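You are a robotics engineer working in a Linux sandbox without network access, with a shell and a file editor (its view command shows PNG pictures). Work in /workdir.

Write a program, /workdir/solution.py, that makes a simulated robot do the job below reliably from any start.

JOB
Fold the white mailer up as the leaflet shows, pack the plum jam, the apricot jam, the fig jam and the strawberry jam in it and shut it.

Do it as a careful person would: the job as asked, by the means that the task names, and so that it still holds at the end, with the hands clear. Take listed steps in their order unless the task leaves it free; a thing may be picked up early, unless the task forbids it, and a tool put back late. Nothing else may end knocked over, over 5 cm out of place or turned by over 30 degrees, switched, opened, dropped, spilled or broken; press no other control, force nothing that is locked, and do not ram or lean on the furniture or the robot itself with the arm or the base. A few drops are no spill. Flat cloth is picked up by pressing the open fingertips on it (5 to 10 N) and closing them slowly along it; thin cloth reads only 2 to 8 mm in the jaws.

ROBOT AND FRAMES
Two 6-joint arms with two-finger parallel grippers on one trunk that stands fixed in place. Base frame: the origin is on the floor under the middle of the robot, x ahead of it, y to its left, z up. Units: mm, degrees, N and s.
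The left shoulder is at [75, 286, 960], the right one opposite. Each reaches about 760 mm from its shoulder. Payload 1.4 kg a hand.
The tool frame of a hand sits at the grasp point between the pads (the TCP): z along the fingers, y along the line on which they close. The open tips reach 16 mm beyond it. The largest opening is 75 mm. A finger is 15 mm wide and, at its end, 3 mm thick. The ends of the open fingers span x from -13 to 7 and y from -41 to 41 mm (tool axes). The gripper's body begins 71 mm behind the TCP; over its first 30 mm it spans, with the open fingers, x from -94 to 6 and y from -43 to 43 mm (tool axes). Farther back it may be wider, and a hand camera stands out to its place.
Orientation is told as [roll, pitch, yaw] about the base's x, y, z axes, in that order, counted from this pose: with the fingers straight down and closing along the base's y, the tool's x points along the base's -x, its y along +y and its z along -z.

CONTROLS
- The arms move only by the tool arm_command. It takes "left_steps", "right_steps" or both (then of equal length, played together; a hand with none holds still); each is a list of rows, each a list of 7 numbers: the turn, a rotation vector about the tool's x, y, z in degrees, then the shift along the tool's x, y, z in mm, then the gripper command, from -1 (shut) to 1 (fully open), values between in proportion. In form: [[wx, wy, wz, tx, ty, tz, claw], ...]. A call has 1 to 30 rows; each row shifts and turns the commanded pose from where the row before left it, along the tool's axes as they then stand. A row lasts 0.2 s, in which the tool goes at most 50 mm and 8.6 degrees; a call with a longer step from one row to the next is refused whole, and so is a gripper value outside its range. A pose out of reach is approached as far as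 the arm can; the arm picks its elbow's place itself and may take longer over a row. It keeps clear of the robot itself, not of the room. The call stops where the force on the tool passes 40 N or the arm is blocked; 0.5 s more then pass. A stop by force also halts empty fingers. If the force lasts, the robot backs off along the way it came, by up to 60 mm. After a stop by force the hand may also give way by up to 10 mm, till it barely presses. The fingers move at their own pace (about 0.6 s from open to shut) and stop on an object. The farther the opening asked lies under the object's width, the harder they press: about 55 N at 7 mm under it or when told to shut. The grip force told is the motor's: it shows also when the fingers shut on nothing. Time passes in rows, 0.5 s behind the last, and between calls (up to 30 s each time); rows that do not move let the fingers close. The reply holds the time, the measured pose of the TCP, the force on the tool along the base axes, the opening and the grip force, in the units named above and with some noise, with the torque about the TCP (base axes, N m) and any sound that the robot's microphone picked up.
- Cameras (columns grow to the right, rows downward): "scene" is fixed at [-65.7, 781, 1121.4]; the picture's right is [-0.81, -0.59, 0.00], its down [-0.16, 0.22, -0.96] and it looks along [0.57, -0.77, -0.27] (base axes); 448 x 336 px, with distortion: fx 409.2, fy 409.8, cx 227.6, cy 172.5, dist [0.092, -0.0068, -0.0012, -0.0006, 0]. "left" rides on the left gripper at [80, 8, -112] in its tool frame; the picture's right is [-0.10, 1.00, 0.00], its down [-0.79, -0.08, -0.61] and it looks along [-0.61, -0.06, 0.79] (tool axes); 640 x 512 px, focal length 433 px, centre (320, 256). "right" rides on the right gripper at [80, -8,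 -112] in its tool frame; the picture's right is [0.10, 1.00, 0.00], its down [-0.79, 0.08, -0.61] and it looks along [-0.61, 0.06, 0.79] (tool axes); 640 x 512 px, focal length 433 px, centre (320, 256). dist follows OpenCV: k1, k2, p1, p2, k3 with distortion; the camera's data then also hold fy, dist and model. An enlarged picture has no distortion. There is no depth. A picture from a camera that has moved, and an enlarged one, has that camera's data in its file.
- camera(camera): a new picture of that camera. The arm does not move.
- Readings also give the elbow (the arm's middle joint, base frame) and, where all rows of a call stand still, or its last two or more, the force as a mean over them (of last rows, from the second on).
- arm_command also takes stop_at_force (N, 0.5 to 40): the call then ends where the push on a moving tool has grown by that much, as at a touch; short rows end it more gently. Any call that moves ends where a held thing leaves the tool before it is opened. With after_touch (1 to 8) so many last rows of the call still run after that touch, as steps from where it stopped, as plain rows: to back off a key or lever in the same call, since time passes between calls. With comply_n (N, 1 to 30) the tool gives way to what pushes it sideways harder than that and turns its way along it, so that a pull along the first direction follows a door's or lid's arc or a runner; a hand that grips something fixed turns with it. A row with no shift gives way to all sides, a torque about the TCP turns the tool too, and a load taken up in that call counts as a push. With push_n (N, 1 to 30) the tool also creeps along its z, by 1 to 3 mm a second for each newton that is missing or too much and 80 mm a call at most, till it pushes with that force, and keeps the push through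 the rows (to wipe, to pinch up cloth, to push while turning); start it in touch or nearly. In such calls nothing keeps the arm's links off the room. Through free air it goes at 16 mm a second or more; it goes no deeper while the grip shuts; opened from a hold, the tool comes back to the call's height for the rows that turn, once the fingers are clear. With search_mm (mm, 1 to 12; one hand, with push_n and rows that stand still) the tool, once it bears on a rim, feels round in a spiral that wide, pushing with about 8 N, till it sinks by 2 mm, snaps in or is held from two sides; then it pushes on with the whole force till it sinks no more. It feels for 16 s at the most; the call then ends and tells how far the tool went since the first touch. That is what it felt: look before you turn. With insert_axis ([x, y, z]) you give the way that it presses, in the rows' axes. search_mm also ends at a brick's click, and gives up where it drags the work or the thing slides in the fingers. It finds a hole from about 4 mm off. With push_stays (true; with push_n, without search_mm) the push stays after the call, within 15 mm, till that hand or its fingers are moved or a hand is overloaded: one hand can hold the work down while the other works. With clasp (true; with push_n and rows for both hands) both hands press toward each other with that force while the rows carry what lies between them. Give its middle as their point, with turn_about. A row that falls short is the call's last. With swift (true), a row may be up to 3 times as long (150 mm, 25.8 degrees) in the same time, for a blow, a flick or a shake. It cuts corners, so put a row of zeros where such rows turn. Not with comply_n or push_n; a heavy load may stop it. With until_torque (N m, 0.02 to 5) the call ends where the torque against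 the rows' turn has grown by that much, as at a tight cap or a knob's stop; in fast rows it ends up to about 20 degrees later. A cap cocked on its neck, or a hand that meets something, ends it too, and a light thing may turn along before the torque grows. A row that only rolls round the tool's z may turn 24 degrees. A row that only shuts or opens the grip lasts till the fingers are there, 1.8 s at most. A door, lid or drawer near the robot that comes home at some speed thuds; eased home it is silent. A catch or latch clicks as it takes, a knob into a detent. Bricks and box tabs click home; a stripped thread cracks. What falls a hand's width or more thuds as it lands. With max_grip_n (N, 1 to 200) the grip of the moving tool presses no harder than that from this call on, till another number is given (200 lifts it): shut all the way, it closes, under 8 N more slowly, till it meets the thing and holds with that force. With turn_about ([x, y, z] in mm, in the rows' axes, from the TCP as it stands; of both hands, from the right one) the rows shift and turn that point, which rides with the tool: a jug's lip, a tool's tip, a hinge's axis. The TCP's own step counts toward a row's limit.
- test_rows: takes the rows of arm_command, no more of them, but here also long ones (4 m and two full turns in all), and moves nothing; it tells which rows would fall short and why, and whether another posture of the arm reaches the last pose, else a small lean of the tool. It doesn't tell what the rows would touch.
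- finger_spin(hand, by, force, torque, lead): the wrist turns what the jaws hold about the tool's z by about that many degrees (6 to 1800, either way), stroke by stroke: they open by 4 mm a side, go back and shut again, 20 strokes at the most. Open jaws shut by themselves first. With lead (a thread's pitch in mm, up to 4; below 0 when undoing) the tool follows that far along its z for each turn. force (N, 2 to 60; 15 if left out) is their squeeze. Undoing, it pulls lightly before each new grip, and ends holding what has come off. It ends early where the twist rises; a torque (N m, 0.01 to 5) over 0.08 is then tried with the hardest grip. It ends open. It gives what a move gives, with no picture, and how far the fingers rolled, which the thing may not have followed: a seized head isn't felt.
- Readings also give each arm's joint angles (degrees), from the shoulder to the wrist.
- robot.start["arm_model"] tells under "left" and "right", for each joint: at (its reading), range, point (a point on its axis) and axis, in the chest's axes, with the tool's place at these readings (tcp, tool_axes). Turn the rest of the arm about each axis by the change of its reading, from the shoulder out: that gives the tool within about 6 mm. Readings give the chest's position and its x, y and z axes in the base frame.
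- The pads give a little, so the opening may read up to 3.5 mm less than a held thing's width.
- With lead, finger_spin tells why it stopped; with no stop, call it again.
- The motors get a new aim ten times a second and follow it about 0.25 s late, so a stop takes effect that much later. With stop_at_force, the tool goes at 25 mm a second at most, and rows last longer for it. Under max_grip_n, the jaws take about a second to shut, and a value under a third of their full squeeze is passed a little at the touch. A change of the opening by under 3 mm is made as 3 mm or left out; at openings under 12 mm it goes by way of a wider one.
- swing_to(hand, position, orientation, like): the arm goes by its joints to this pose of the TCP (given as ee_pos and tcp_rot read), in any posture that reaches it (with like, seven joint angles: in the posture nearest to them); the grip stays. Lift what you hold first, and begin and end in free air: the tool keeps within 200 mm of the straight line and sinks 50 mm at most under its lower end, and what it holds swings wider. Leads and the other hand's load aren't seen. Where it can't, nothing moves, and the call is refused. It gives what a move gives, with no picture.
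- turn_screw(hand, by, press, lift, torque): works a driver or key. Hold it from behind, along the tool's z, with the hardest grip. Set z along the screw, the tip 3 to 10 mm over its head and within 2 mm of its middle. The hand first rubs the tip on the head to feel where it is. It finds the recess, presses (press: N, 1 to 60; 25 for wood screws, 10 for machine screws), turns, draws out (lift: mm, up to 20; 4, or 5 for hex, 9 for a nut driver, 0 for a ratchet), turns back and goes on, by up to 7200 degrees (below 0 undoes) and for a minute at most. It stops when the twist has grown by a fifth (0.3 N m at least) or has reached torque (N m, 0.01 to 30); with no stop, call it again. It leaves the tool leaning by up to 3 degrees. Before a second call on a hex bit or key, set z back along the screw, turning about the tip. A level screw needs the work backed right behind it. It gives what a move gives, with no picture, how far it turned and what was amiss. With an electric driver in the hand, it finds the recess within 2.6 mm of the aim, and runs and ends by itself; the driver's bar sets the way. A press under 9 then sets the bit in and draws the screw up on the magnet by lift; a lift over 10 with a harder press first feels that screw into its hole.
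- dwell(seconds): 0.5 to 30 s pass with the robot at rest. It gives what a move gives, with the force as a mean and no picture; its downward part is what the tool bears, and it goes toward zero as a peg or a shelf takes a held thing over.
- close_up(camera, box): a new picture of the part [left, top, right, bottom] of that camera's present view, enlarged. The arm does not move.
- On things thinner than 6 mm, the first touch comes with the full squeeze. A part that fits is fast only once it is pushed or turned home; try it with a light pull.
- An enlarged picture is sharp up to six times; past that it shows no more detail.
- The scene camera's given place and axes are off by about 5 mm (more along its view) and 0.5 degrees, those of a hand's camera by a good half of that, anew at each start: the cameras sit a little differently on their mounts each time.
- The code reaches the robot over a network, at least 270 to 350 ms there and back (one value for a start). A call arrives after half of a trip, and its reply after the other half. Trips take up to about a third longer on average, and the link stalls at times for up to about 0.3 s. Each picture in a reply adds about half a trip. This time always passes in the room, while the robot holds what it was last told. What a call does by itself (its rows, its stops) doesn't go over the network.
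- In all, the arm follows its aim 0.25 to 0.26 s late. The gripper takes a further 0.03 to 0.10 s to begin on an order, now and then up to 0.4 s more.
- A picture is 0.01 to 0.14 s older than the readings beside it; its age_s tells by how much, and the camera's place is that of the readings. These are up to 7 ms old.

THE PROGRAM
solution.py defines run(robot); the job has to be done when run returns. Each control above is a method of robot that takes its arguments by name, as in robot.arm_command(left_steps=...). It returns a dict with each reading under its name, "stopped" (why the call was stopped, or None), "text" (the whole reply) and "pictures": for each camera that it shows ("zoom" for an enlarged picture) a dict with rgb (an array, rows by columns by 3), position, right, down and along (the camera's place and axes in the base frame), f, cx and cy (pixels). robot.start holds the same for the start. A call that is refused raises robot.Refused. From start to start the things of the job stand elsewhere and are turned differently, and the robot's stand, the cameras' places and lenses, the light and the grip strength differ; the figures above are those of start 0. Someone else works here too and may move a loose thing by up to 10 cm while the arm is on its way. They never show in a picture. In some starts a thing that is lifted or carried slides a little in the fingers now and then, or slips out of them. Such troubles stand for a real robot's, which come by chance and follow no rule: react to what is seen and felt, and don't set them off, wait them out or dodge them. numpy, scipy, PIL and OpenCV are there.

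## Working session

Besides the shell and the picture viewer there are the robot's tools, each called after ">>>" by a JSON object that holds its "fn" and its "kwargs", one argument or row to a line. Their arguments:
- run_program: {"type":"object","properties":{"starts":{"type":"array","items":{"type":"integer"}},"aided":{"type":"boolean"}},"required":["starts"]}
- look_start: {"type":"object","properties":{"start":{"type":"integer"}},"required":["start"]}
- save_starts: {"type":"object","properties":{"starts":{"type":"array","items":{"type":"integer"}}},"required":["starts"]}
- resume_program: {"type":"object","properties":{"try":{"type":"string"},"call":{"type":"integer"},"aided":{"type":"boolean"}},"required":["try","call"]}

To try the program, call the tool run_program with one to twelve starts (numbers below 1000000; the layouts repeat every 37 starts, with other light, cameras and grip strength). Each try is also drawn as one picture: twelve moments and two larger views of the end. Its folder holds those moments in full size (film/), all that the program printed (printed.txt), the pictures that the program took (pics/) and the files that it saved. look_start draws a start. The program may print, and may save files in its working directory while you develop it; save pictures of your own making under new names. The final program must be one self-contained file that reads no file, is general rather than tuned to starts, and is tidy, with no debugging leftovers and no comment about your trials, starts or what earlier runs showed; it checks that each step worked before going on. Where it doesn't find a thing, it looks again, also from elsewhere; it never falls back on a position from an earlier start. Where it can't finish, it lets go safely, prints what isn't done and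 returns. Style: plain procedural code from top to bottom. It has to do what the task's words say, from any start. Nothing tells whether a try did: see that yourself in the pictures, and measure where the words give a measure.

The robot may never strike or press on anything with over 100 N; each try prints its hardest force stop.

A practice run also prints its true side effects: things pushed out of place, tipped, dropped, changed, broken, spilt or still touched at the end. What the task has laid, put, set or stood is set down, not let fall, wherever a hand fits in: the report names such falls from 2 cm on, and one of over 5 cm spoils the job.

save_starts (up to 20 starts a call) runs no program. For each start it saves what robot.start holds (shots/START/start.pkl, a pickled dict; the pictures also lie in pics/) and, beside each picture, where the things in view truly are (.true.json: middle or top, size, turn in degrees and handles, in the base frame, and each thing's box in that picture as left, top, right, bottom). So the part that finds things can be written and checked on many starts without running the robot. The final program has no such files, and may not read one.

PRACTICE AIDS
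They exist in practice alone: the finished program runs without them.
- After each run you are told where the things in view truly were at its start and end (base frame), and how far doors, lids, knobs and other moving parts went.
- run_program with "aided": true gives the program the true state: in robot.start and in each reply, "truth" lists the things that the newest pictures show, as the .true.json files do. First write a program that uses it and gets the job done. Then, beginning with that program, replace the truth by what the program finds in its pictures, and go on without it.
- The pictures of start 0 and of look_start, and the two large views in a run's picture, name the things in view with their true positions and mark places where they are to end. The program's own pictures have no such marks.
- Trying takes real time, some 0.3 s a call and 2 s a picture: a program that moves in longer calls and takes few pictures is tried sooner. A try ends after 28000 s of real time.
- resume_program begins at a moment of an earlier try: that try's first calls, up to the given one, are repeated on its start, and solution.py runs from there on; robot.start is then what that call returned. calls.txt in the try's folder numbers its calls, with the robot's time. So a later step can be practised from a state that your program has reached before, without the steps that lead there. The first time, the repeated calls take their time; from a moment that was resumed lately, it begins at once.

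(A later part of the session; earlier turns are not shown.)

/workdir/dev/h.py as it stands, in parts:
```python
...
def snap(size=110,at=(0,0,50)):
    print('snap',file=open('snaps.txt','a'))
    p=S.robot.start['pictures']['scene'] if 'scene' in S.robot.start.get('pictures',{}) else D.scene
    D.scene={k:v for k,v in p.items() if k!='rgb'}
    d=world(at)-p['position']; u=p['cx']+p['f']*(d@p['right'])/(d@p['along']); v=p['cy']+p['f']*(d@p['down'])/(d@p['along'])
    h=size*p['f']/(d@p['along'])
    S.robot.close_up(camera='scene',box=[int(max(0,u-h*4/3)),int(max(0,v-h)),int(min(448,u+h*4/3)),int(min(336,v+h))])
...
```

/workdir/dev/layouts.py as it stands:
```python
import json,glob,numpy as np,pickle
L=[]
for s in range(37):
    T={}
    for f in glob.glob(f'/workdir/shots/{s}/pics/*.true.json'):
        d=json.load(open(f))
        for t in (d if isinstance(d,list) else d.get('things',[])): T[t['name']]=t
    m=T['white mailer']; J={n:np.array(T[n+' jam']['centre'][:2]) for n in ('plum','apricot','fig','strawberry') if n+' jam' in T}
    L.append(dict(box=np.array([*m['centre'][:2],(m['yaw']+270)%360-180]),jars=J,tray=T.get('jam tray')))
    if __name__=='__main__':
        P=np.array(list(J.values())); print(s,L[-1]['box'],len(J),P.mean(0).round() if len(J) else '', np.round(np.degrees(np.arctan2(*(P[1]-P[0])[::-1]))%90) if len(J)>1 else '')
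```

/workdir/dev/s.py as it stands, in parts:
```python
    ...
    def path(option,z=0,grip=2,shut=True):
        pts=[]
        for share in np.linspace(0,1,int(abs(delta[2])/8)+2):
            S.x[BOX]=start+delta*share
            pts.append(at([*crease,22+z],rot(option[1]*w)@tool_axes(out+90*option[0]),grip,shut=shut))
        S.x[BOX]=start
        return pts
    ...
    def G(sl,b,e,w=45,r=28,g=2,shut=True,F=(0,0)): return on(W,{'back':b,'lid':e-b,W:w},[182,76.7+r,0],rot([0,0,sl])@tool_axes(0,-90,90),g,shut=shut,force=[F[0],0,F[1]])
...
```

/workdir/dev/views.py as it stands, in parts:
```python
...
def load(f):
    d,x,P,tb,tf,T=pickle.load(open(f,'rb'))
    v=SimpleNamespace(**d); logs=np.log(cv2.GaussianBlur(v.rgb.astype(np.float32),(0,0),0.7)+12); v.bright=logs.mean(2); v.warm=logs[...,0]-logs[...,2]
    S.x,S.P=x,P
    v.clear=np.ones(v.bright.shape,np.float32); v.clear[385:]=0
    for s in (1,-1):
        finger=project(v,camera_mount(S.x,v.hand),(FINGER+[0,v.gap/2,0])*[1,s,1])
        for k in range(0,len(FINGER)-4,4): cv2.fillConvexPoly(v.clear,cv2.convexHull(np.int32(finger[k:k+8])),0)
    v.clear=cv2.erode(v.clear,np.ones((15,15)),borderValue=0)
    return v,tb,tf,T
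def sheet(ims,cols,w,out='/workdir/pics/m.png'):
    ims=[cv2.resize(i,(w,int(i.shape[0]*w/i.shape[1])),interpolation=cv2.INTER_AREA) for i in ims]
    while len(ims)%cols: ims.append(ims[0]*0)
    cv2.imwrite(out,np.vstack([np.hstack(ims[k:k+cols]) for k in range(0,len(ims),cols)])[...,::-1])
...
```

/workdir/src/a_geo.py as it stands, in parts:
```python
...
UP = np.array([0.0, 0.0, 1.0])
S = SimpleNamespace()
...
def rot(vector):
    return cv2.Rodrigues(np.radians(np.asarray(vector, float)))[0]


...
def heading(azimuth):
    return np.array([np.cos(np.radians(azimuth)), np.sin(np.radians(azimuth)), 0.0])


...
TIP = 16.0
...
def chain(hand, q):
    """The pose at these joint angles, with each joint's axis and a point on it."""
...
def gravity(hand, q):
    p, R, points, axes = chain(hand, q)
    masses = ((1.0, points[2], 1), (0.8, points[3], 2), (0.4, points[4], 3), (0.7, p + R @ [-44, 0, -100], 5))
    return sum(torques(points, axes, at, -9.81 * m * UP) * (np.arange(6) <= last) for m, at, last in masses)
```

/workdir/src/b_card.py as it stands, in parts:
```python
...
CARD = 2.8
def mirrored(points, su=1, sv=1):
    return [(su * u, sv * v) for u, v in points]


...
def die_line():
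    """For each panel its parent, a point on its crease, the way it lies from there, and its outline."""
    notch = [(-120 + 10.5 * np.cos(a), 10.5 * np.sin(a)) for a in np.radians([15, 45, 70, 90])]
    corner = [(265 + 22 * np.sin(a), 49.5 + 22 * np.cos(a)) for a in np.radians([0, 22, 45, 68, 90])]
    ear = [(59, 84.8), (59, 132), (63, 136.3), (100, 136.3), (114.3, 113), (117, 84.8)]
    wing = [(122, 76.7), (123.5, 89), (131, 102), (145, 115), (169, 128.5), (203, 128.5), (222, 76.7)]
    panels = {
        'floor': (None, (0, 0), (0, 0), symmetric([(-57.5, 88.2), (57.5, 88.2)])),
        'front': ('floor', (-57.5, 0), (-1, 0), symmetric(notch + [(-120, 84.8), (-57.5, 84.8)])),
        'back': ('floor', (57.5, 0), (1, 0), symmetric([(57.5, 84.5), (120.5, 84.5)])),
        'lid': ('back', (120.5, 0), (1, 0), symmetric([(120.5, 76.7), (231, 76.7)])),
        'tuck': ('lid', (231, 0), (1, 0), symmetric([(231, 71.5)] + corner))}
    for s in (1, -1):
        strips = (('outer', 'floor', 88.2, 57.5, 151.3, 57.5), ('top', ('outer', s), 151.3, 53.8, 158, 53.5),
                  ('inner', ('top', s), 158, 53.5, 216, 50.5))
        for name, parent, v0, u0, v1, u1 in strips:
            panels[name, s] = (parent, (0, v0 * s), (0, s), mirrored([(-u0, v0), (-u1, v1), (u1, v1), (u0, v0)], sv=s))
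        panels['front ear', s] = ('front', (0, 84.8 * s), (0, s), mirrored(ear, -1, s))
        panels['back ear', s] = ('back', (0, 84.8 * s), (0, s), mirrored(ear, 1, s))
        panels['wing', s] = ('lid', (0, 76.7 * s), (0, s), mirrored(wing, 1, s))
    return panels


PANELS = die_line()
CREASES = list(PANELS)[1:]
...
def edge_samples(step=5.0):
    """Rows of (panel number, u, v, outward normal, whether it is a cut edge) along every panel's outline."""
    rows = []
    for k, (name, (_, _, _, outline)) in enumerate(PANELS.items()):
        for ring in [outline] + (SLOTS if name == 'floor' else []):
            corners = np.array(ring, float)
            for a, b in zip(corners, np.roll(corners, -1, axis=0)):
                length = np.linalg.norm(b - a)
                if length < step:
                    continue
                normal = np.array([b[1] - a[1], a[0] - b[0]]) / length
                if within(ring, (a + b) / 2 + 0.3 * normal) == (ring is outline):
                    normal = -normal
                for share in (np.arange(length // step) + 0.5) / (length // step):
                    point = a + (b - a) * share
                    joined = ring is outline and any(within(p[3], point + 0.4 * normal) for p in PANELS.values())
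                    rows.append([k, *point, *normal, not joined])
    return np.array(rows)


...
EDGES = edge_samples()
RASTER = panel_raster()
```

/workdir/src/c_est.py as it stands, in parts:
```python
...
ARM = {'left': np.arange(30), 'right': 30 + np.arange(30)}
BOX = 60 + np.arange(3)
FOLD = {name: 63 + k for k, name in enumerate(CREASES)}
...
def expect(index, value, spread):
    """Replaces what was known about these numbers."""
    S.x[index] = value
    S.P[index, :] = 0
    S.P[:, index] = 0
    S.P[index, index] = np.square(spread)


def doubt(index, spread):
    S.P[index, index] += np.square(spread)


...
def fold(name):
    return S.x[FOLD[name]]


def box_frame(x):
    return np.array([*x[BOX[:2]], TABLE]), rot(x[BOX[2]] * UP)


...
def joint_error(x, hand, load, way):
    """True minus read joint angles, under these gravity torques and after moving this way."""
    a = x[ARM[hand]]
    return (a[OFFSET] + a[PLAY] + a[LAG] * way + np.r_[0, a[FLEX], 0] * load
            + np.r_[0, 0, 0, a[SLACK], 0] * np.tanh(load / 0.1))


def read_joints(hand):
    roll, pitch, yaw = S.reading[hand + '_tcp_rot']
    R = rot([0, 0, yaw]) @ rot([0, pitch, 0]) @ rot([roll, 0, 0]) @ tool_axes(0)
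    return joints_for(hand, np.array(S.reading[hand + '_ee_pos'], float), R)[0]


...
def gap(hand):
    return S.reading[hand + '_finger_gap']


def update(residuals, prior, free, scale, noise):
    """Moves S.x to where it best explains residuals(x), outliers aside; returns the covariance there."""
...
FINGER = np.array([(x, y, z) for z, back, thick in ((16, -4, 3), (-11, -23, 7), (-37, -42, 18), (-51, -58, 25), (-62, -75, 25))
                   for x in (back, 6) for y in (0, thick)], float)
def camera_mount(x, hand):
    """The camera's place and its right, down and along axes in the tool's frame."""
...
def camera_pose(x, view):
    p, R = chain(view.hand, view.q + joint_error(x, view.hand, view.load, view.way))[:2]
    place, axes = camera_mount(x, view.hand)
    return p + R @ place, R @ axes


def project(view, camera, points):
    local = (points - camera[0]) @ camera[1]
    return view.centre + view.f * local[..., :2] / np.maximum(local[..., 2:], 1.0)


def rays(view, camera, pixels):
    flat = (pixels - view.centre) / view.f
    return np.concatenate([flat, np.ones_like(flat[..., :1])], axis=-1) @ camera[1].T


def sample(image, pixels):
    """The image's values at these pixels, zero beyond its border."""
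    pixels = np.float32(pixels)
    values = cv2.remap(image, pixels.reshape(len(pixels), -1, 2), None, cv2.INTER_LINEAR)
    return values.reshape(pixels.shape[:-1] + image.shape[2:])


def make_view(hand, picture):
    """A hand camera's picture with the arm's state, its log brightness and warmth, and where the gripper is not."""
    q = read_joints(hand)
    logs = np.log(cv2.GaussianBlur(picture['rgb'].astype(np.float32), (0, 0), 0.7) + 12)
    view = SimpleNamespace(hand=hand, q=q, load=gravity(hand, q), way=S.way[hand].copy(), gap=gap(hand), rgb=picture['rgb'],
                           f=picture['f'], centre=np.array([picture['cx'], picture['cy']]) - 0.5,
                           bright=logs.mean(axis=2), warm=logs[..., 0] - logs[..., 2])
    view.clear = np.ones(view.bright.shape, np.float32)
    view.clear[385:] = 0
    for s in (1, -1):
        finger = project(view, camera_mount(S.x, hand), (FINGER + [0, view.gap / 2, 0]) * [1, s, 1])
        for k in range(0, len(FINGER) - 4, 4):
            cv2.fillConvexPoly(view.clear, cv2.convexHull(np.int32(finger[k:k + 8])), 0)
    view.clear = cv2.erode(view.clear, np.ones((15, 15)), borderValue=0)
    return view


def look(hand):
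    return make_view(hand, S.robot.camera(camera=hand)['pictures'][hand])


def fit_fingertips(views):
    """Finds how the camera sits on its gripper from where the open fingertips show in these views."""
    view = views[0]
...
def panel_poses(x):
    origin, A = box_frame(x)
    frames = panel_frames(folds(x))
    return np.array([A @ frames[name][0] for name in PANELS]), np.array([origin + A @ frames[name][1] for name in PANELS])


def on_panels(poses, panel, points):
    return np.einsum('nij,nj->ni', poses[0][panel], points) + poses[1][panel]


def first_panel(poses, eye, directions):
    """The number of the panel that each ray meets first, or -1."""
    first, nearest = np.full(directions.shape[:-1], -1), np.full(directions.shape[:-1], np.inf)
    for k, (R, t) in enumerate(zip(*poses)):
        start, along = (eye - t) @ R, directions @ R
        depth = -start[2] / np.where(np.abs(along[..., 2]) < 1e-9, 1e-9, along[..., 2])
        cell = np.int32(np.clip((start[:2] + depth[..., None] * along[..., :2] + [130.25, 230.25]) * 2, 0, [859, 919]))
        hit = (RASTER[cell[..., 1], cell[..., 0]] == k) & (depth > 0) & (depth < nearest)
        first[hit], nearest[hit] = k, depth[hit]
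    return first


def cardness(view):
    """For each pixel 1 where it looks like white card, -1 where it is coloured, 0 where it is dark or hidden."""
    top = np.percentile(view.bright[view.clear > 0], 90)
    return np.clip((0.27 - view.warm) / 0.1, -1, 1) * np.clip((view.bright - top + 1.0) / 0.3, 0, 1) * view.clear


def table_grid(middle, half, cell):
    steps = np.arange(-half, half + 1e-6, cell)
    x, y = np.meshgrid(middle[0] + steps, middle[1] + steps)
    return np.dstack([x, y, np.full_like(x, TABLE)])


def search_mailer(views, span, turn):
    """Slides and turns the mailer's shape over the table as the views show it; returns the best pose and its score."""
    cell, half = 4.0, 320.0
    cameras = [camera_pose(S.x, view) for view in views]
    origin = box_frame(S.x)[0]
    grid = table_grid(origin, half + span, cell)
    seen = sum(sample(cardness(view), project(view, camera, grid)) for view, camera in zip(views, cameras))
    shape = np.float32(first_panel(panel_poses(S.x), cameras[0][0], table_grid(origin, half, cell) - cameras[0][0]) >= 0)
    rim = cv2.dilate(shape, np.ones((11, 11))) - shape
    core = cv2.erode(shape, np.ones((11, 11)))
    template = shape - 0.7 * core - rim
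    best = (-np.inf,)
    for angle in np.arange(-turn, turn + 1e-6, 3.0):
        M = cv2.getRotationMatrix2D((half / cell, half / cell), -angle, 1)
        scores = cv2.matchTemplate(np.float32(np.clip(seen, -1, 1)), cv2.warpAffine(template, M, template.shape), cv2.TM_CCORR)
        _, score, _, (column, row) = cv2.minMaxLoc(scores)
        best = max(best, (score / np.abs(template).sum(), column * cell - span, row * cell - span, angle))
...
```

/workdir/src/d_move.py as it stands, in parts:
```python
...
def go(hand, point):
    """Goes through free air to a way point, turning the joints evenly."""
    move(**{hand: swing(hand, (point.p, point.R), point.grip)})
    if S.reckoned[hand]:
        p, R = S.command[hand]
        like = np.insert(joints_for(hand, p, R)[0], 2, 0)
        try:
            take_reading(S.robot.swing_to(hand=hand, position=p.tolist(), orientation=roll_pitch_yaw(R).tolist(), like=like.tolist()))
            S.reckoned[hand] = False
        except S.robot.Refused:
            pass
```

View /workdir/pics/m.png

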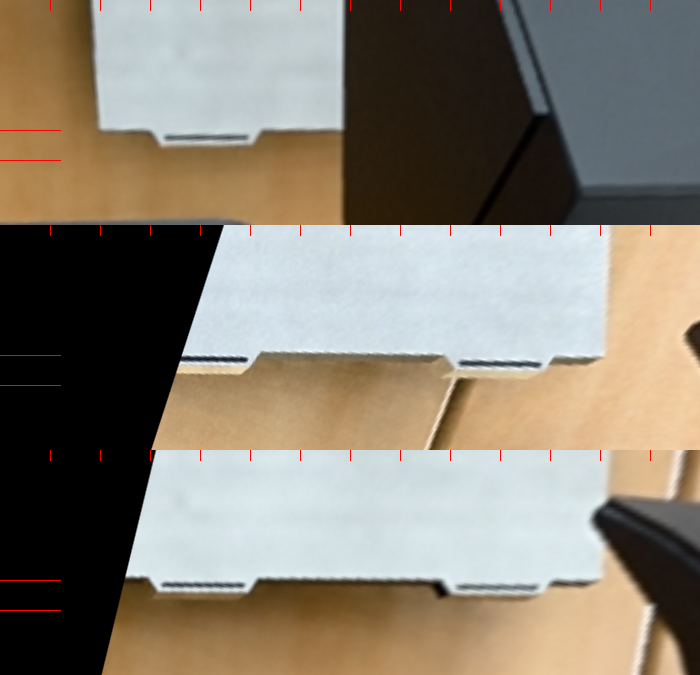

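```bash
cd /workdir; cp -r src dev/src_old; python3 - <<'EOF'
s=open('src/b_card.py').read()
old=s[s.index("    for s in (1, -1):\n        strips"):s.index("        panels['front ear', s]")]
new='''    strips = (('outer', [(57.5, 88.2), (57.5, 151.3)]), ('top', [(53.8, 151.3), (53.5, 158)]),
              ('inner', [(53.5, 158), (50.5, 216), (40, 216), (38, 219), (20, 219), (18, 216)]))
    for s in (1, -1):
        parent = 'floor'
        for name, half in strips:
            panels[name, s] = (parent, (0, half[0][1] * s), (0, s), mirrored(half + mirrored(half[::-1], -1), sv=s))
            parent = (name, s)
'''
s=s.replace(old,new)
s=s.replace('''    """Rows of (panel number, u, v, outward normal, whether it is a cut edge) along every panel's outline."""''','''    """Rows of (panel number, u, v, outward normal, whether it is a cut edge) along every panel's outline."""''')
open('src/b_card.py','w').write(s)

s=open('src/c_est.py').read()
i=s.index("def first_panel(")
s=s[:i]+'''def first_panel(poses, eye, directions):
    """For each ray the number of the panel that it meets first, or -1, and how far along the ray that is."""
    starts = np.einsum('kj,kji->ki', eye - poses[1], poses[0])[:, None]
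    along = directions @ poses[0]
    depth = -starts[..., 2] / np.where(np.abs(along[..., 2]) < 1e-9, 1e-9, along[..., 2])
    cell = np.int32(np.clip((starts[..., :2] + depth[..., None] * along[..., :2] + [130.25, 230.25]) * 2, 0, [859, 919]))
    depth[(RASTER[cell[..., 1], cell[..., 0]] != np.arange(len(PANELS))[:, None]) | (depth < 0)] = np.inf
    return np.where(np.isfinite(depth.min(axis=0)), depth.argmin(axis=0), -1), depth.min(axis=0)


def outline(x, view, whole=False):
    """The places where the view should show white card end, at the table or at a brown cut edge.

    Each has its panel, its point there, its pixel and the picture's direction away from the white.
    With whole, those that the gripper hides or that lie beyond the picture are kept.
    """
    camera, poses = camera_pose(x, view), panel_poses(x)
    panel, cut = EDGES[:, 0].astype(int), EDGES[:, 5] > 0
    facing = np.sign(np.sum((camera[0] - poses[1]) * poses[0][:, :, 2], axis=1))
    near = np.c_[EDGES[:, 1:3], facing[panel] * CARD / 2]
    far, outward = near * [1, 1, -1], np.c_[EDGES[:, 3:5], np.zeros(len(EDGES))]

    def pixels(points):
        return project(view, camera, on_panels(poses, panel, points))

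    def first(at):
        return first_panel(poses, camera[0], rays(view, camera, at))

    at, behind = pixels(near), pixels(far)
    normal = (pixels(near + np.cross(outward, UP)) - at)[:, ::-1] * [1, -1]
    normal /= np.linalg.norm(normal, axis=1, keepdims=True) + 1e-9
    normal *= np.sign(np.sum(normal * (pixels(near + outward) - at), axis=1, keepdims=True))
    stripe = cut & (np.sum((behind - at) * normal, axis=1) > 1.5)
    depth = (on_panels(poses, panel, near) - camera[0]) @ camera[1][:, 2]
    middle = (at + behind) / 2
    shown = (depth > 30) & (first(middle)[1] > depth - 6)
    inside, inside_depth = first(middle - 4 * normal)
    outside, outside_depth = first(np.where(stripe[:, None], behind, middle) + 4 * normal)
    own = shown & (inside == panel) & (stripe & (outside_depth > depth - 6) | (outside < 0))
    beyond = shown & stripe & (outside >= 0) & (outside_depth > depth + 6)
    panel, points = np.r_[panel[own], panel[beyond]], np.r_[near[own], far[beyond]]
    at, normal = np.r_[at[own], behind[beyond]], np.r_[normal[own], -normal[beyond]]
    use = whole | (sample(view.clear, at) > 0.99)
    return SimpleNamespace(panel=panel[use], points=points[use], at=at[use], normal=normal[use])


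def contrast(view, at, normal):
    """How much the picture turns from white to brown or dark across these places; 1 is a clear edge."""
    (bright, warm), (bright_out, warm_out) = (np.moveaxis(sample(view.tones, at + d * normal), -1, 0) for d in (-1.5, 1.5))
    white = np.clip((0.55 - np.minimum(warm, sample(view.tones, at - 3.5 * normal)[..., 1])) / 0.2, 0, 1) * np.clip((bright + 1.3) / 0.4, 0, 1)
    return white * np.maximum((warm_out - warm) / 0.25 + np.clip(bright - bright_out - 0.1, 0, 0.5), 0)


def contrast_along(view, edges, steps):
    normal = edges.normal[:, None]
    return contrast(view, edges.at[:, None] + steps[:, None] * normal, normal)


def support(x, view):
    """How well the view bears this state out: outline that shows counts for it, outline that does not against it."""
    edges = outline(x, view)
    if not len(edges.at):
        return 0.0
    steps = np.arange(-3.0, 3.1)
    return np.sum((np.minimum(contrast_along(view, edges, steps), 1) * (1 - 0.1 * np.abs(steps))).max(axis=1) - 0.35)


def search_pose(view, span, turn):
    """The mailer's pose, within span and turn of the estimate, whose outline the view shows best."""
    camera, edges = camera_pose(S.x, view), outline(S.x, view, whole=True)
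    origin = box_frame(S.x)[0]
    points = on_panels(panel_poses(S.x), edges.panel, edges.points) - origin
    bins = np.degrees(np.arctan2(edges.normal[:, 1], edges.normal[:, 0]))
    pixels = np.dstack(np.meshgrid(np.arange(0.0, 640), np.arange(0.0, 386)))
    maps = [np.minimum(contrast(view, pixels, heading(a)[:2]), 1) * view.clear[:386] for a in range(0, 360, 30)]
    best = np.zeros(3)
    for cell, spans, turns in ((span / 9, span, turn), (span / 30, span / 6, min(span / 15, turn))):
        blur = int(cell * view.f / np.linalg.norm(origin - camera[0])) // 2 * 2 + 3
        wide = np.pad([(cv2.blur(cv2.dilate(m, np.ones((blur, blur))), (blur, blur)) - 0.35) * view.clear[:386] for m in maps],
                      ((0, 0), (1, 1), (1, 1)))
        shifts = best[:2] + np.reshape(np.meshgrid(*[np.arange(-spans, spans + 0.01, cell)] * 2), (2, -1)).T
        results = []
        for angle in best[2] + np.linspace(-turns, turns, 2 * int(turns / cell * 2.5) + 1):
            at = project(view, camera, origin + points @ rot(angle * UP).T + np.c_[shifts, np.zeros(len(shifts))][:, None])
            at = np.int32(np.clip(at + 1.5, 0, [641, 387]))
            scores = wide[np.int32(np.round((bins - angle) / 30)) % 12, at[..., 1], at[..., 0]].sum(axis=1)
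            scores -= 6 * (np.sum(shifts ** 2, axis=1) / span ** 2 + (angle / turn) ** 2)
            results.append((scores.max(), *shifts[scores.argmax()], angle))
        best = np.array(max(results)[1:])
    return S.x[BOX] + best


def search_fold(view, k, mean, spread):
    """The angle of one crease that the view bears out best."""
    def score(angle):
        x = S.x.copy()
        x[k] = angle
        return support(x, view) - ((angle - mean) / spread) ** 2

    reach = min(3 * spread, 110)
    return max(mean + np.linspace(-reach, reach, 2 * int(reach / 2.5) + 1), key=score)


def match_edges(view, reach):
    """Finds the mailer's outline within reach pixels of where it should be."""
    edges = outline(S.x, view)
    edges.tried = len(edges.at)
    if edges.tried < 15:
        return None
    steps = np.arange(-reach - 0.5, reach + 0.51, 0.5)
    line = contrast_along(view, edges, steps)
    k, rows = (np.minimum(line, 1.5) + 0.1 * line - 0.3 * np.abs(steps) / reach)[:, 1:-1].argmax(axis=1) + 1, np.arange(len(line))
    before, peak, after = line[rows, k - 1], line[rows, k], line[rows, k + 1]
    offset = steps[k] + 0.25 * np.clip((before - after) / np.minimum(before - 2 * peak + after, -1e-6), -2, 2)
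    edges.at += offset[:, None] * edges.normal
    for name in ('panel', 'points', 'at', 'normal'):
        setattr(edges, name, getattr(edges, name)[peak > 0.35])
    return edges if len(edges.at) >= 12 else None


def edge_residuals(x, view, edges):
    at = project(view, camera_pose(x, view), on_panels(panel_poses(x), edges.panel, edges.points))
    return np.sum((at - edges.at) * edges.normal, axis=1)


def fit_view(view, span=20.0, turn=6.0):
    """Refines the estimate by one view, searching within span and turn of it.

    Returns the share of the outline in view that fits; a view that fits badly changes nothing.
    """
    prior = (S.x, S.P)
    free = np.r_[ARM[view.hand], BOX, list(FOLD.values())]
    corners = np.array([[u, v, z] for u in (-80, 120) for v in (-120, 120) for z in (0.0, 60.0)])

    def corner_places(x):
        (origin, A), (eye, axes) = box_frame(x), camera_pose(x, view)
        return ((origin + corners @ A.T - eye) @ axes).ravel()

    S.x = S.x.copy()
    S.x[BOX] = search_pose(view, span, turn)
    target = corner_places(S.x)
    update(lambda x: corner_places(x) - target, prior, free, 1e3, 1.0)
    for reach in (10, 6, 3):
        edges = match_edges(view, reach)
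        if edges is None:
            S.x = prior[0]
            return 0.0
        P = update(lambda x: edge_residuals(x, view, edges), prior, free, max(reach / 3, 1.2), max(reach / 2, 2.5))
        for k in FOLD.values():
            if reach == 10 and prior[1][k, k] > 9:
                S.x[k] = search_fold(view, k, prior[0][k], np.sqrt(prior[1][k, k]))
    share = np.sum(np.abs(edge_residuals(S.x, view, edges)) < 2) / edges.tried
    S.x, S.P = (S.x, P) if share > 0.35 else prior
    return share
'''
old=s[s.index("def make_view"):s.index("def look(hand)")]
new='''def make_view(hand, picture):
    """A hand camera's picture with the arm's state, its log brightness and warmth, and where the gripper is not."""
    q = read_joints(hand)
    view = SimpleNamespace(hand=hand, q=q, load=gravity(hand, q), way=S.way[hand].copy(), gap=gap(hand), rgb=picture['rgb'],
                           f=picture['f'], centre=np.array([picture['cx'], picture['cy']]) - 0.5)
    return prepared(view)


def prepared(view):
    view.clear = np.ones(view.rgb.shape[:2], np.float32)
    view.clear[385:] = 0
    for s in (1, -1):
        finger = project(view, camera_mount(S.x, view.hand), (FINGER + [0, view.gap / 2, 0]) * [1, s, 1])
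        for k in range(0, len(FINGER) - 4, 4):
            cv2.fillConvexPoly(view.clear, cv2.convexHull(np.int32(finger[k:k + 8])), 0)
    view.clear = cv2.erode(view.clear, np.ones((15, 15)), borderValue=0)
    logs = np.log(cv2.GaussianBlur(view.rgb.astype(np.float32), (0, 0), 0.7) + 12)
    bright = logs.mean(axis=2)
    view.tones = np.dstack([bright - np.percentile(bright[view.clear > 0], 90), logs[..., 0] - logs[..., 2]])
    return view


'''
s=s.replace(old,new)
s=s.replace('''    pixels = np.float32(pixels)
    values''','''    pixels = np.float32(pixels)
    if not len(pixels):
        return np.zeros(pixels.shape[:-1] + image.shape[2:])
    values''')
open('src/c_est.py','w').write(s)
s=open('dev/views.py').read()
i=s.index("    v=SimpleNamespace(**d)"); j=s.index("def sheet")
s=s[:i]+'''    S.x,S.P=x,P
    return prepared(SimpleNamespace(**d)),tb,tf,T
def overlay(v,label=''):
    im=v.rgb[:400].copy(); e=outline(S.x,v)
    if len(e.at):
        c=contrast_along(v,e,np.arange(-2,2.1)).max(1)
        for a,n,k in zip(e.at,e.normal,c): cv2.line(im,tuple(np.int32(a*8+.5)),tuple(np.int32((a+4*n)*8+.5)),(0,160,0) if k>.35 else (255,0,0),2,cv2.LINE_AA,3)
    cv2.putText(im,label,(5,25),0,.8,(0,0,255),2); return im
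'''+s[j:]
open('dev/views.py','w').write(s)
EOF
cat > /tmp/t2.py <<'EOF'
import sys,time; sys.path.insert(0,'/workdir/dev')
from views import *
ims=[]
for f in sorted(glob.glob('/workdir/runs/075*/v*.pkl'))+['/workdir/runs/077_start35/v286.pkl','/workdir/runs/071_start35/v407.pkl']:
    v,tb,tf,T=load(f); t=time.time(); b=S.x[BOX].copy(); r=fit_view(v); print(f[-8:],round(r,2),(S.x[BOX]-b).round(1),round(time.time()-t,1))
    ims.append(overlay(v,f'{f[-7:-4]} {r:.2f}'))
sheet(ims,4,490)
EOF
python3 /tmp/t2.py
```

```text
v110.pkl 0.81 [-2.5  5.3 -0.2] 0.7
v116.pkl 0.79 [-1.2  0.9 -0.1] 0.8
v122.pkl 0.77 [-1.9 -0.4 -0.4] 0.8
v131.pkl 0.94 [-0.3 -0.7 -0.7] 0.5
v137.pkl 0.91 [-1.5  1.1 -0.3] 0.5
v145.pkl 0.85 [-0.4  1.1  0.3] 0.5
v155.pkl 0.74 [-3.4 -1.8  0.3] 0.5
v167.pkl 0.89 [-2.5 -4.7 -1. ] 0.4
v183.pkl 0.61 [-4.4 -1.4  0.1] 0.5
v193.pkl 0.93 [-2.7 -0.6  1.1] 0.5
v201.pkl 0.93 [ 3.7  0.4 -0.3] 0.7
v215.pkl 0.75 [-1.3 -3.  -0. ] 0.6
v223.pkl 0.62 [ 3.6 -1.   0.6] 0.6
v237.pkl 0.67 [-8.3 -4.7  0.9] 0.7
v286.pkl 0.71 [ 1.8  7.2 -0.7] 0.7
v407.pkl 0.68 [-0.2  1.7 -0. ] 0.4
```

View /workdir/pics/m.png

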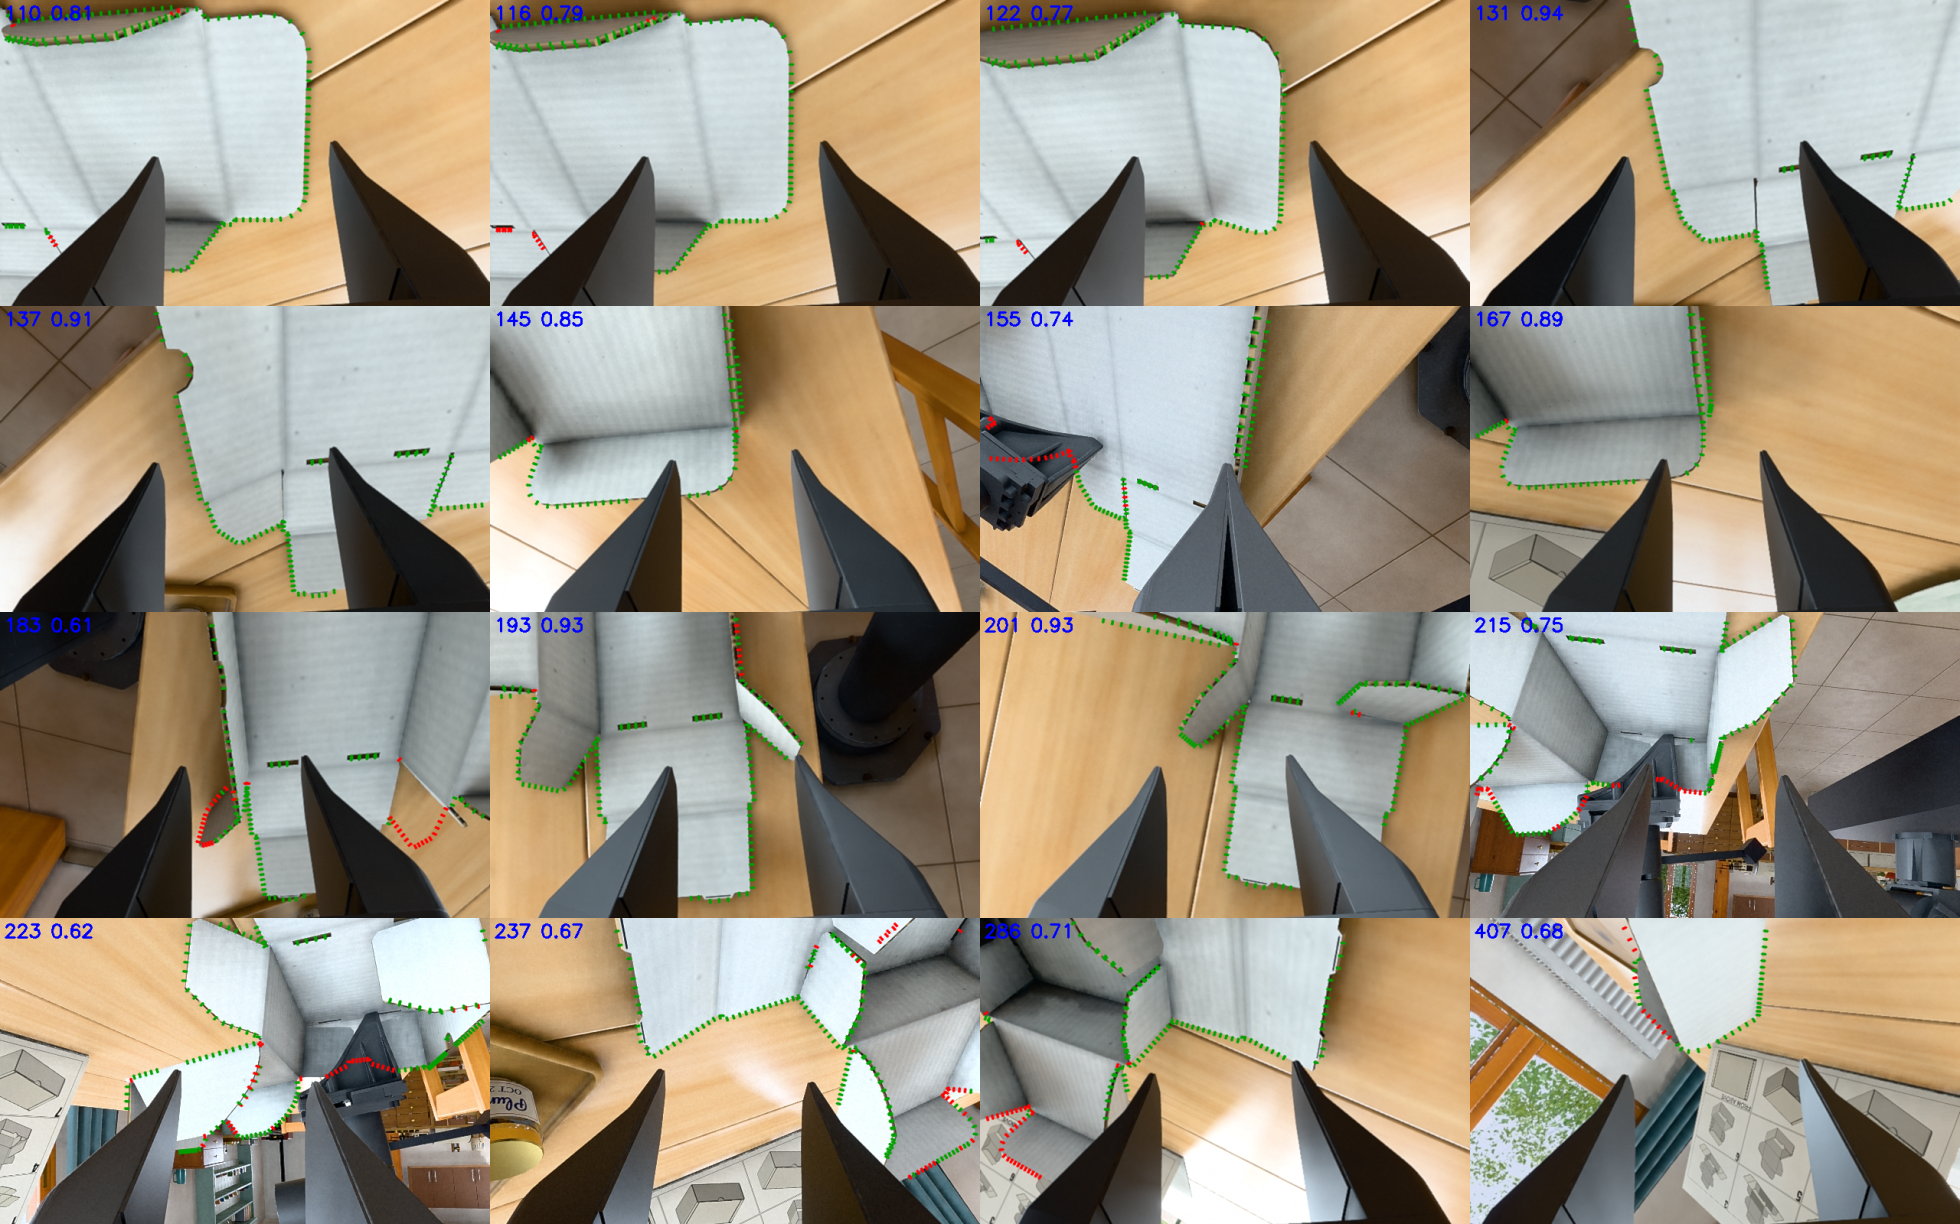

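```bash
cd /workdir; cat > dev/vtest.py <<'EOF'
import sys,time; sys.path.insert(0,'/workdir/dev')
from views import *
np.set_printoptions(precision=1,suppress=True,linewidth=200)
def nm(k): return k if isinstance(k,str) else ''.join(w[0] for w in k[0].split())+'.LR'[k[1]]
def tip(v):
    p,R=chain(v.hand,v.q+joint_error(S.x,v.hand,v.load,v.way))[:2]; o,A=box_frame(S.x); return (p+(TIP+50)*R[:,2]-o)@A
rng=np.random.default_rng(0); bad=[]; E=[]
for f in sys.argv[1:]:
    v,tb,tf,T=load(f); x0,P0=S.x.copy(),S.P.copy(); r0=fit_view(v); t0=tip(v); ref=S.x.copy()
    e=outline(S.x,v); cnt={n:int((e.panel==k).sum()) for k,n in enumerate(PANELS)}
    out=[]
    for trial in range(2):
        S.x,S.P=x0.copy(),P0.copy(); S.x[BOX]+=rng.normal(0,[7,7,2.5]); doubt(BOX,[7,7,2.5])
        big=[n for n in CREASES if cnt[n]>12 and (abs(ref[FOLD[n]])>10 or n in ('tuck','front',('wing',1),('wing',-1)))]
        for n in CREASES:
            if abs(ref[FOLD[n]])>5: expect(FOLD[n],ref[FOLD[n]]+rng.normal(0,3),4)
        w=big[rng.integers(len(big))] if big else None
        if w: expect(FOLD[w],ref[FOLD[w]]+rng.uniform(-45,45),30)
        r=fit_view(v); d=tip(v)-t0; fe=fold(w)-ref[FOLD[w]] if w else 0; E.append((np.linalg.norm(d),abs(fe)))
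        out.append(f'{r:.2f} {d} {nm(w) if w else ""} {fe:.0f}±{np.sqrt(S.P[FOLD[w],FOLD[w]]) if w else 0:.0f}')
        if np.linalg.norm(d)>3.5 or abs(fe)>5: bad.append(overlay(v,f[5:8]+f[-8:-4]+' '+(nm(w) if w else ''))); print(f[5:8],f[-8:-4],f'{r0:.2f}',out[-1])
E=np.array(E); print(len(E),'pos',np.percentile(E[:,0],[50,80,90,95]),'fold',np.percentile(E[:,1],[50,80,90,95]))
if bad: sheet(bad[:12],4,490)
EOF
time python3 dev/vtest.py runs/07[0-25]*/v*.pkl runs/05[789]*/v*.pkl runs/069*/v*.pkl
```

```text
071 v356 0.73 0.63 [0.7 0.3 0.1] front 6±0
071 v367 0.80 0.54 [ 1.1 -1.  -0. ] tL 23±30
071 v367 0.80 0.40 [ 0.   0.1 -0.7] tL 39±25
071 v377 0.69 0.93 [ 0.   0.1 -0.5] tR -27±29
071 v377 0.69 0.48 [-2.5 -0.2 -0.1] tR 48±27
071 v387 0.80 0.64 [16.6  3.4 -0.7] front 17±1
071 v387 0.80 0.94 [1.2 1.1 0.2] tR -8±24
071 v397 0.77 0.69 [ 0.7 -0.2 -0.7] tR -32±29
071 v397 0.77 0.71 [ 2.4 -0.1 -0. ] tL 35±28
071 v402 0.64 0.64 [ 3.4 -1.   0.3] front 4±1
071 v407 0.68 0.66 [ 5.4 -6.  -3.6] wR -13±6
071 v407 0.68 0.78 [ 3.6  1.3 -3.2] wR -12±7
072 v053 0.84 0.96 [ 3.2 -2.7 -1.1] wL 3±1
072 v053 0.84 0.78 [ 0.3 -4.6 -0.9] tuck -4±2
072 v110 0.79 0.80 [-0.3  0.1  0.5] tuck -6±3
075 v122 0.77 0.79 [-1.4 -2.1 -0.1] wL -16±2
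075 v131 0.94 0.98 [-0.2 -0.8  0.2] front 5±2
075 v223 0.62 0.65 [ 0.2  0.7 -0.1] tuck 6±3
075 v237 0.67 0.85 [-0.9  0.2  0.2] tuck 7±3
058 v201 0.64 0.39 [8.8 1.3 0.3] front 86±6
058 v210 0.98 0.95 [-0.3  0.1  0.5] iL -30±4
058 v235 0.73 0.77 [ 0.5  0.7 -0.2] wL 6±3
058 v243 0.74 0.79 [ 0.7 -0.3  0.3] wL 7±22
058 v264 0.57 0.77 [ 2.1 -1.7 -0.8] tuck 5±3
069 v350 0.70 0.76 [ 0.6 -1.9 -1.2] tL -16±9
102 pos [0.9 1.8 2.5 4.3] fold [ 1.5  5.3 15.5 29.4]
real	2m55.404s
user	3m22.850s
sys	0m5.502s
```

View /workdir/pics/m.png

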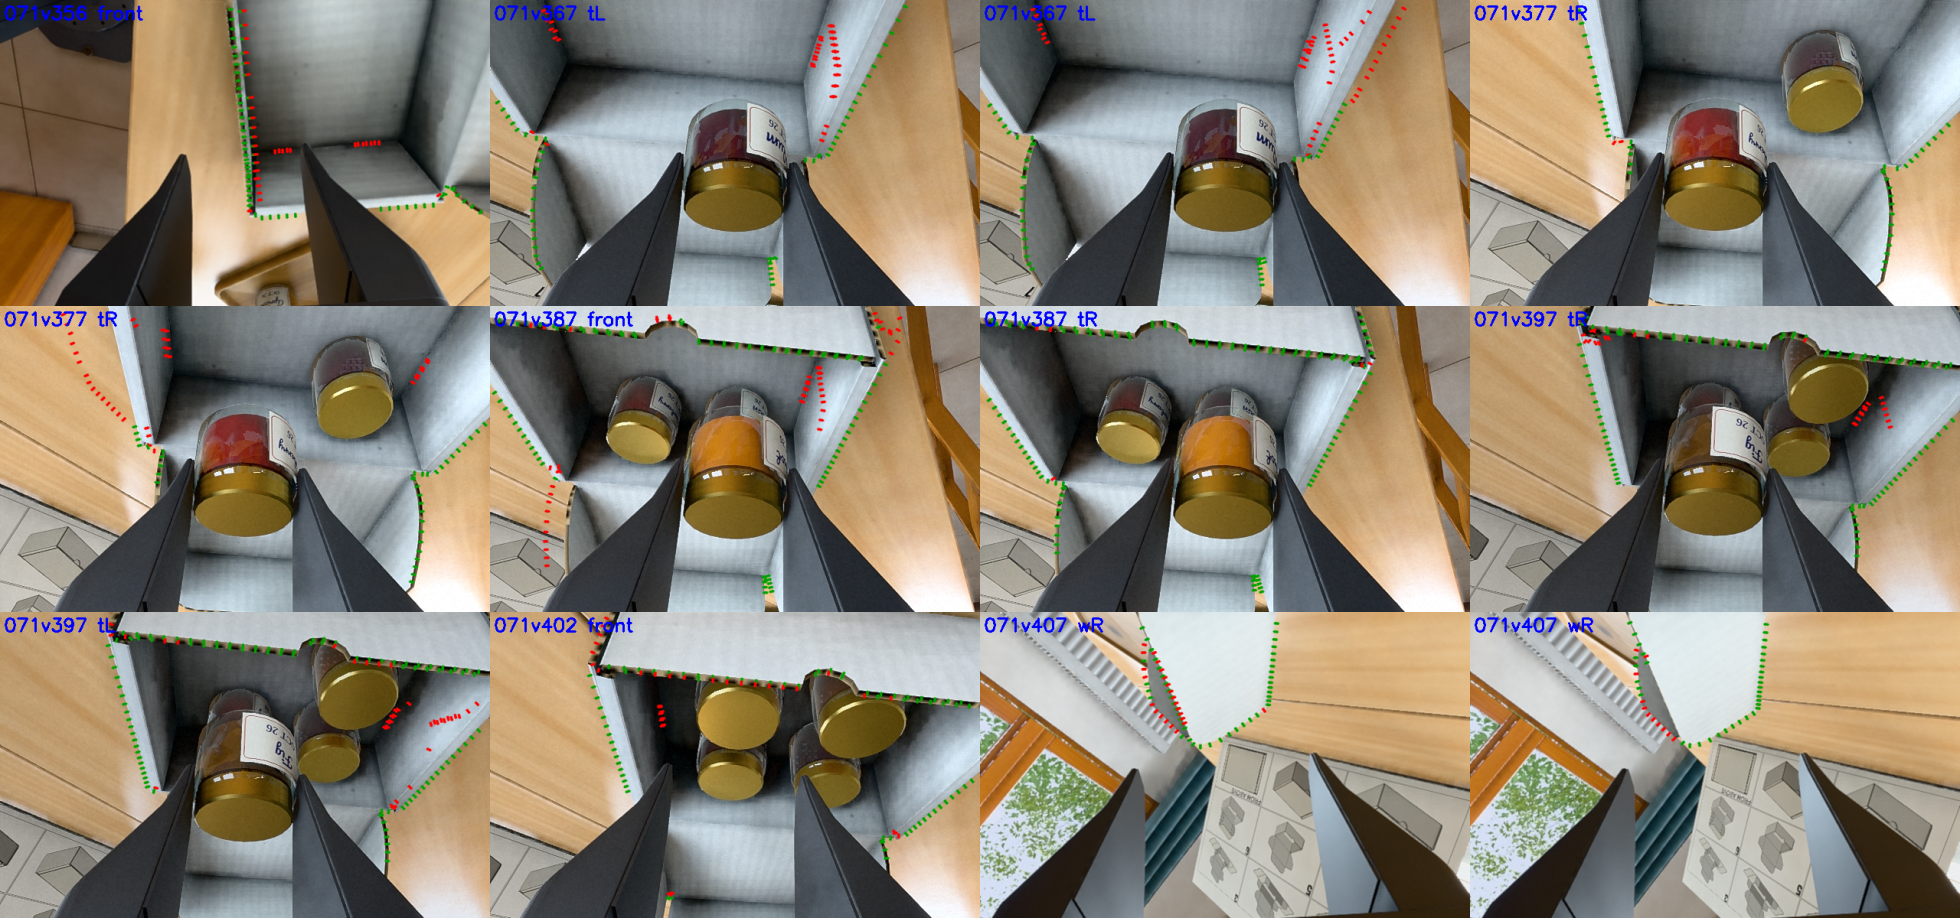

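```bash
cd /workdir; cat > dev/top.py <<'EOF'
import sys; sys.path.insert(0,'/workdir/dev')
from views import *
from layouts import L
ims=[]
x,y=np.meshgrid(np.arange(100,900,3.),np.arange(620,-480,-3.),indexing='xy'); G=np.dstack([x,y,x*0+770])
for s in range(37):
    st=pickle.load(open(f'/workdir/shots/{s}/start.pkl','rb')); im=np.zeros(G.shape,np.uint8)
    for c in ('scene','right','left'):
        p=st['pictures'][c]; d=G-p['position']; z=d@p['along']; a,b=d@p['right']/z,d@p['down']/z
        if 'dist' in p: r=a*a+b*b; k=1+p['dist'][0]*r+p['dist'][1]*r*r; a,b=a*k,b*k
        uv=np.dstack([p['cx']+p['f']*a,p['cy']+p['f']*b]); w=sample(p['rgb'],uv); ok=(z>0)&(w.max(2)>(0 if c=='scene' else 70))&((uv[...,1]<385)|(c=='scene')); im[ok]=w[ok]
    for X in (200,300,400,500,600,700,800): cv2.line(im,((X-100)//3,0),((X-100)//3,8),(255,0,0),1)
    for X in (300,600): cv2.line(im,((X-100)//3,0),((X-100)//3,400),(0,0,255),1)
    cv2.line(im,(0,620//3),(300,620//3),(0,0,255),1)
    cv2.putText(im,str(s),(5,30),0,.9,(255,0,0),2); ims.append(im)
sheet(ims,10,198)
EOF
python3 dev/top.py; python3 dev/layouts.py | tr '\n' ';' | tr -s ' '
```

```text
0 [382. 237. -41.] 4 [ 479. -278.] 20.0;1 [315. 119. 0.] 4 [ 421. -349.] 84.0;2 [453. 226. -4.] 4 [ 567. -178.] 0.0;3 [463. 234. -26.] 4 [ 498. -186.] 1.0;4 [437. 175. 8.] 4 [ 587. -198.] 41.0;5 [453. 264. 2.] 4 [ 418. -112.] 63.0;6 [449. 162. 23.] 4 [ 466. -228.] 50.0;7 [376. 319. -21.] 4 [470. -74.] 61.0;8 [478. 158. -1.] 4 [ 487. -274.] 11.0;9 [473. 316. 16.] 4 [554. -76.] 35.0;10 [404. 279. 8.] 4 [ 471. -174.] 74.0;11 [433. 265. 22.] 4 [522. -84.] 4.0;12 [330. 122. -12.] 4 [ 447. -310.] 31.0;13 [476. 174. -28.] 4 [ 542. -196.] 48.0;14 [347. 128. -25.] 4 [ 443. -282.] 6.0;15 [438. 281. 3.] 4 [ 435. -200.] 54.0;16 [446. 113. 12.] 4 [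 531. -211.] 85.0;17 [425. 202. 8.] 4 [ 469. -156.] 49.0;18 [278. 58. 7.] 4 [ 451. -285.] 58.0;19 [395. 258. 71.] 4 [ 461. -160.] 83.0;20 [441. 260. -4.] 4 [ 619. -153.] 36.0;21 [525. 167. 141.] 4 [ 455. -156.] 77.0;22 [437. 205. 7.] 4 [ 517. -187.] 75.0;23 [383. 187. 14.] 4 [ 507. -242.] 34.0;24 [333. 169. -3.] 4 [ 430. -256.] 34.0;25 [380. 279. -13.] 4 [ 412. -175.] 65.0;26 [390. 75. 76.] 4 [ 470. -298.] 64.0;27 [434. 295. -16.] 4 [458. -61.] 68.0;28 [426. 229. 0.] 4 [ 507. -190.] 23.0;29 [410. 224. -20.] 4 [ 531. -158.] 21.0;30 [482. 270. 12.] 4 [ 534. -143.] 25.0;31 [425. 185. -10.] 4 [ 556. -104.] 75.0;32 [462. 110. 18.] 4 [ 597. -226.] 4.0;33 [457. 271. 9.] 4 [ 478. -204.] 28.0;34 [392. 271. 24.] 4 [544. -98.] 23.0;35 [388. 149. 4.] 4 [ 500. -164.] 48.0;36 [433. 240. -15.] 4 [ 526. -234.] 8.0;
```

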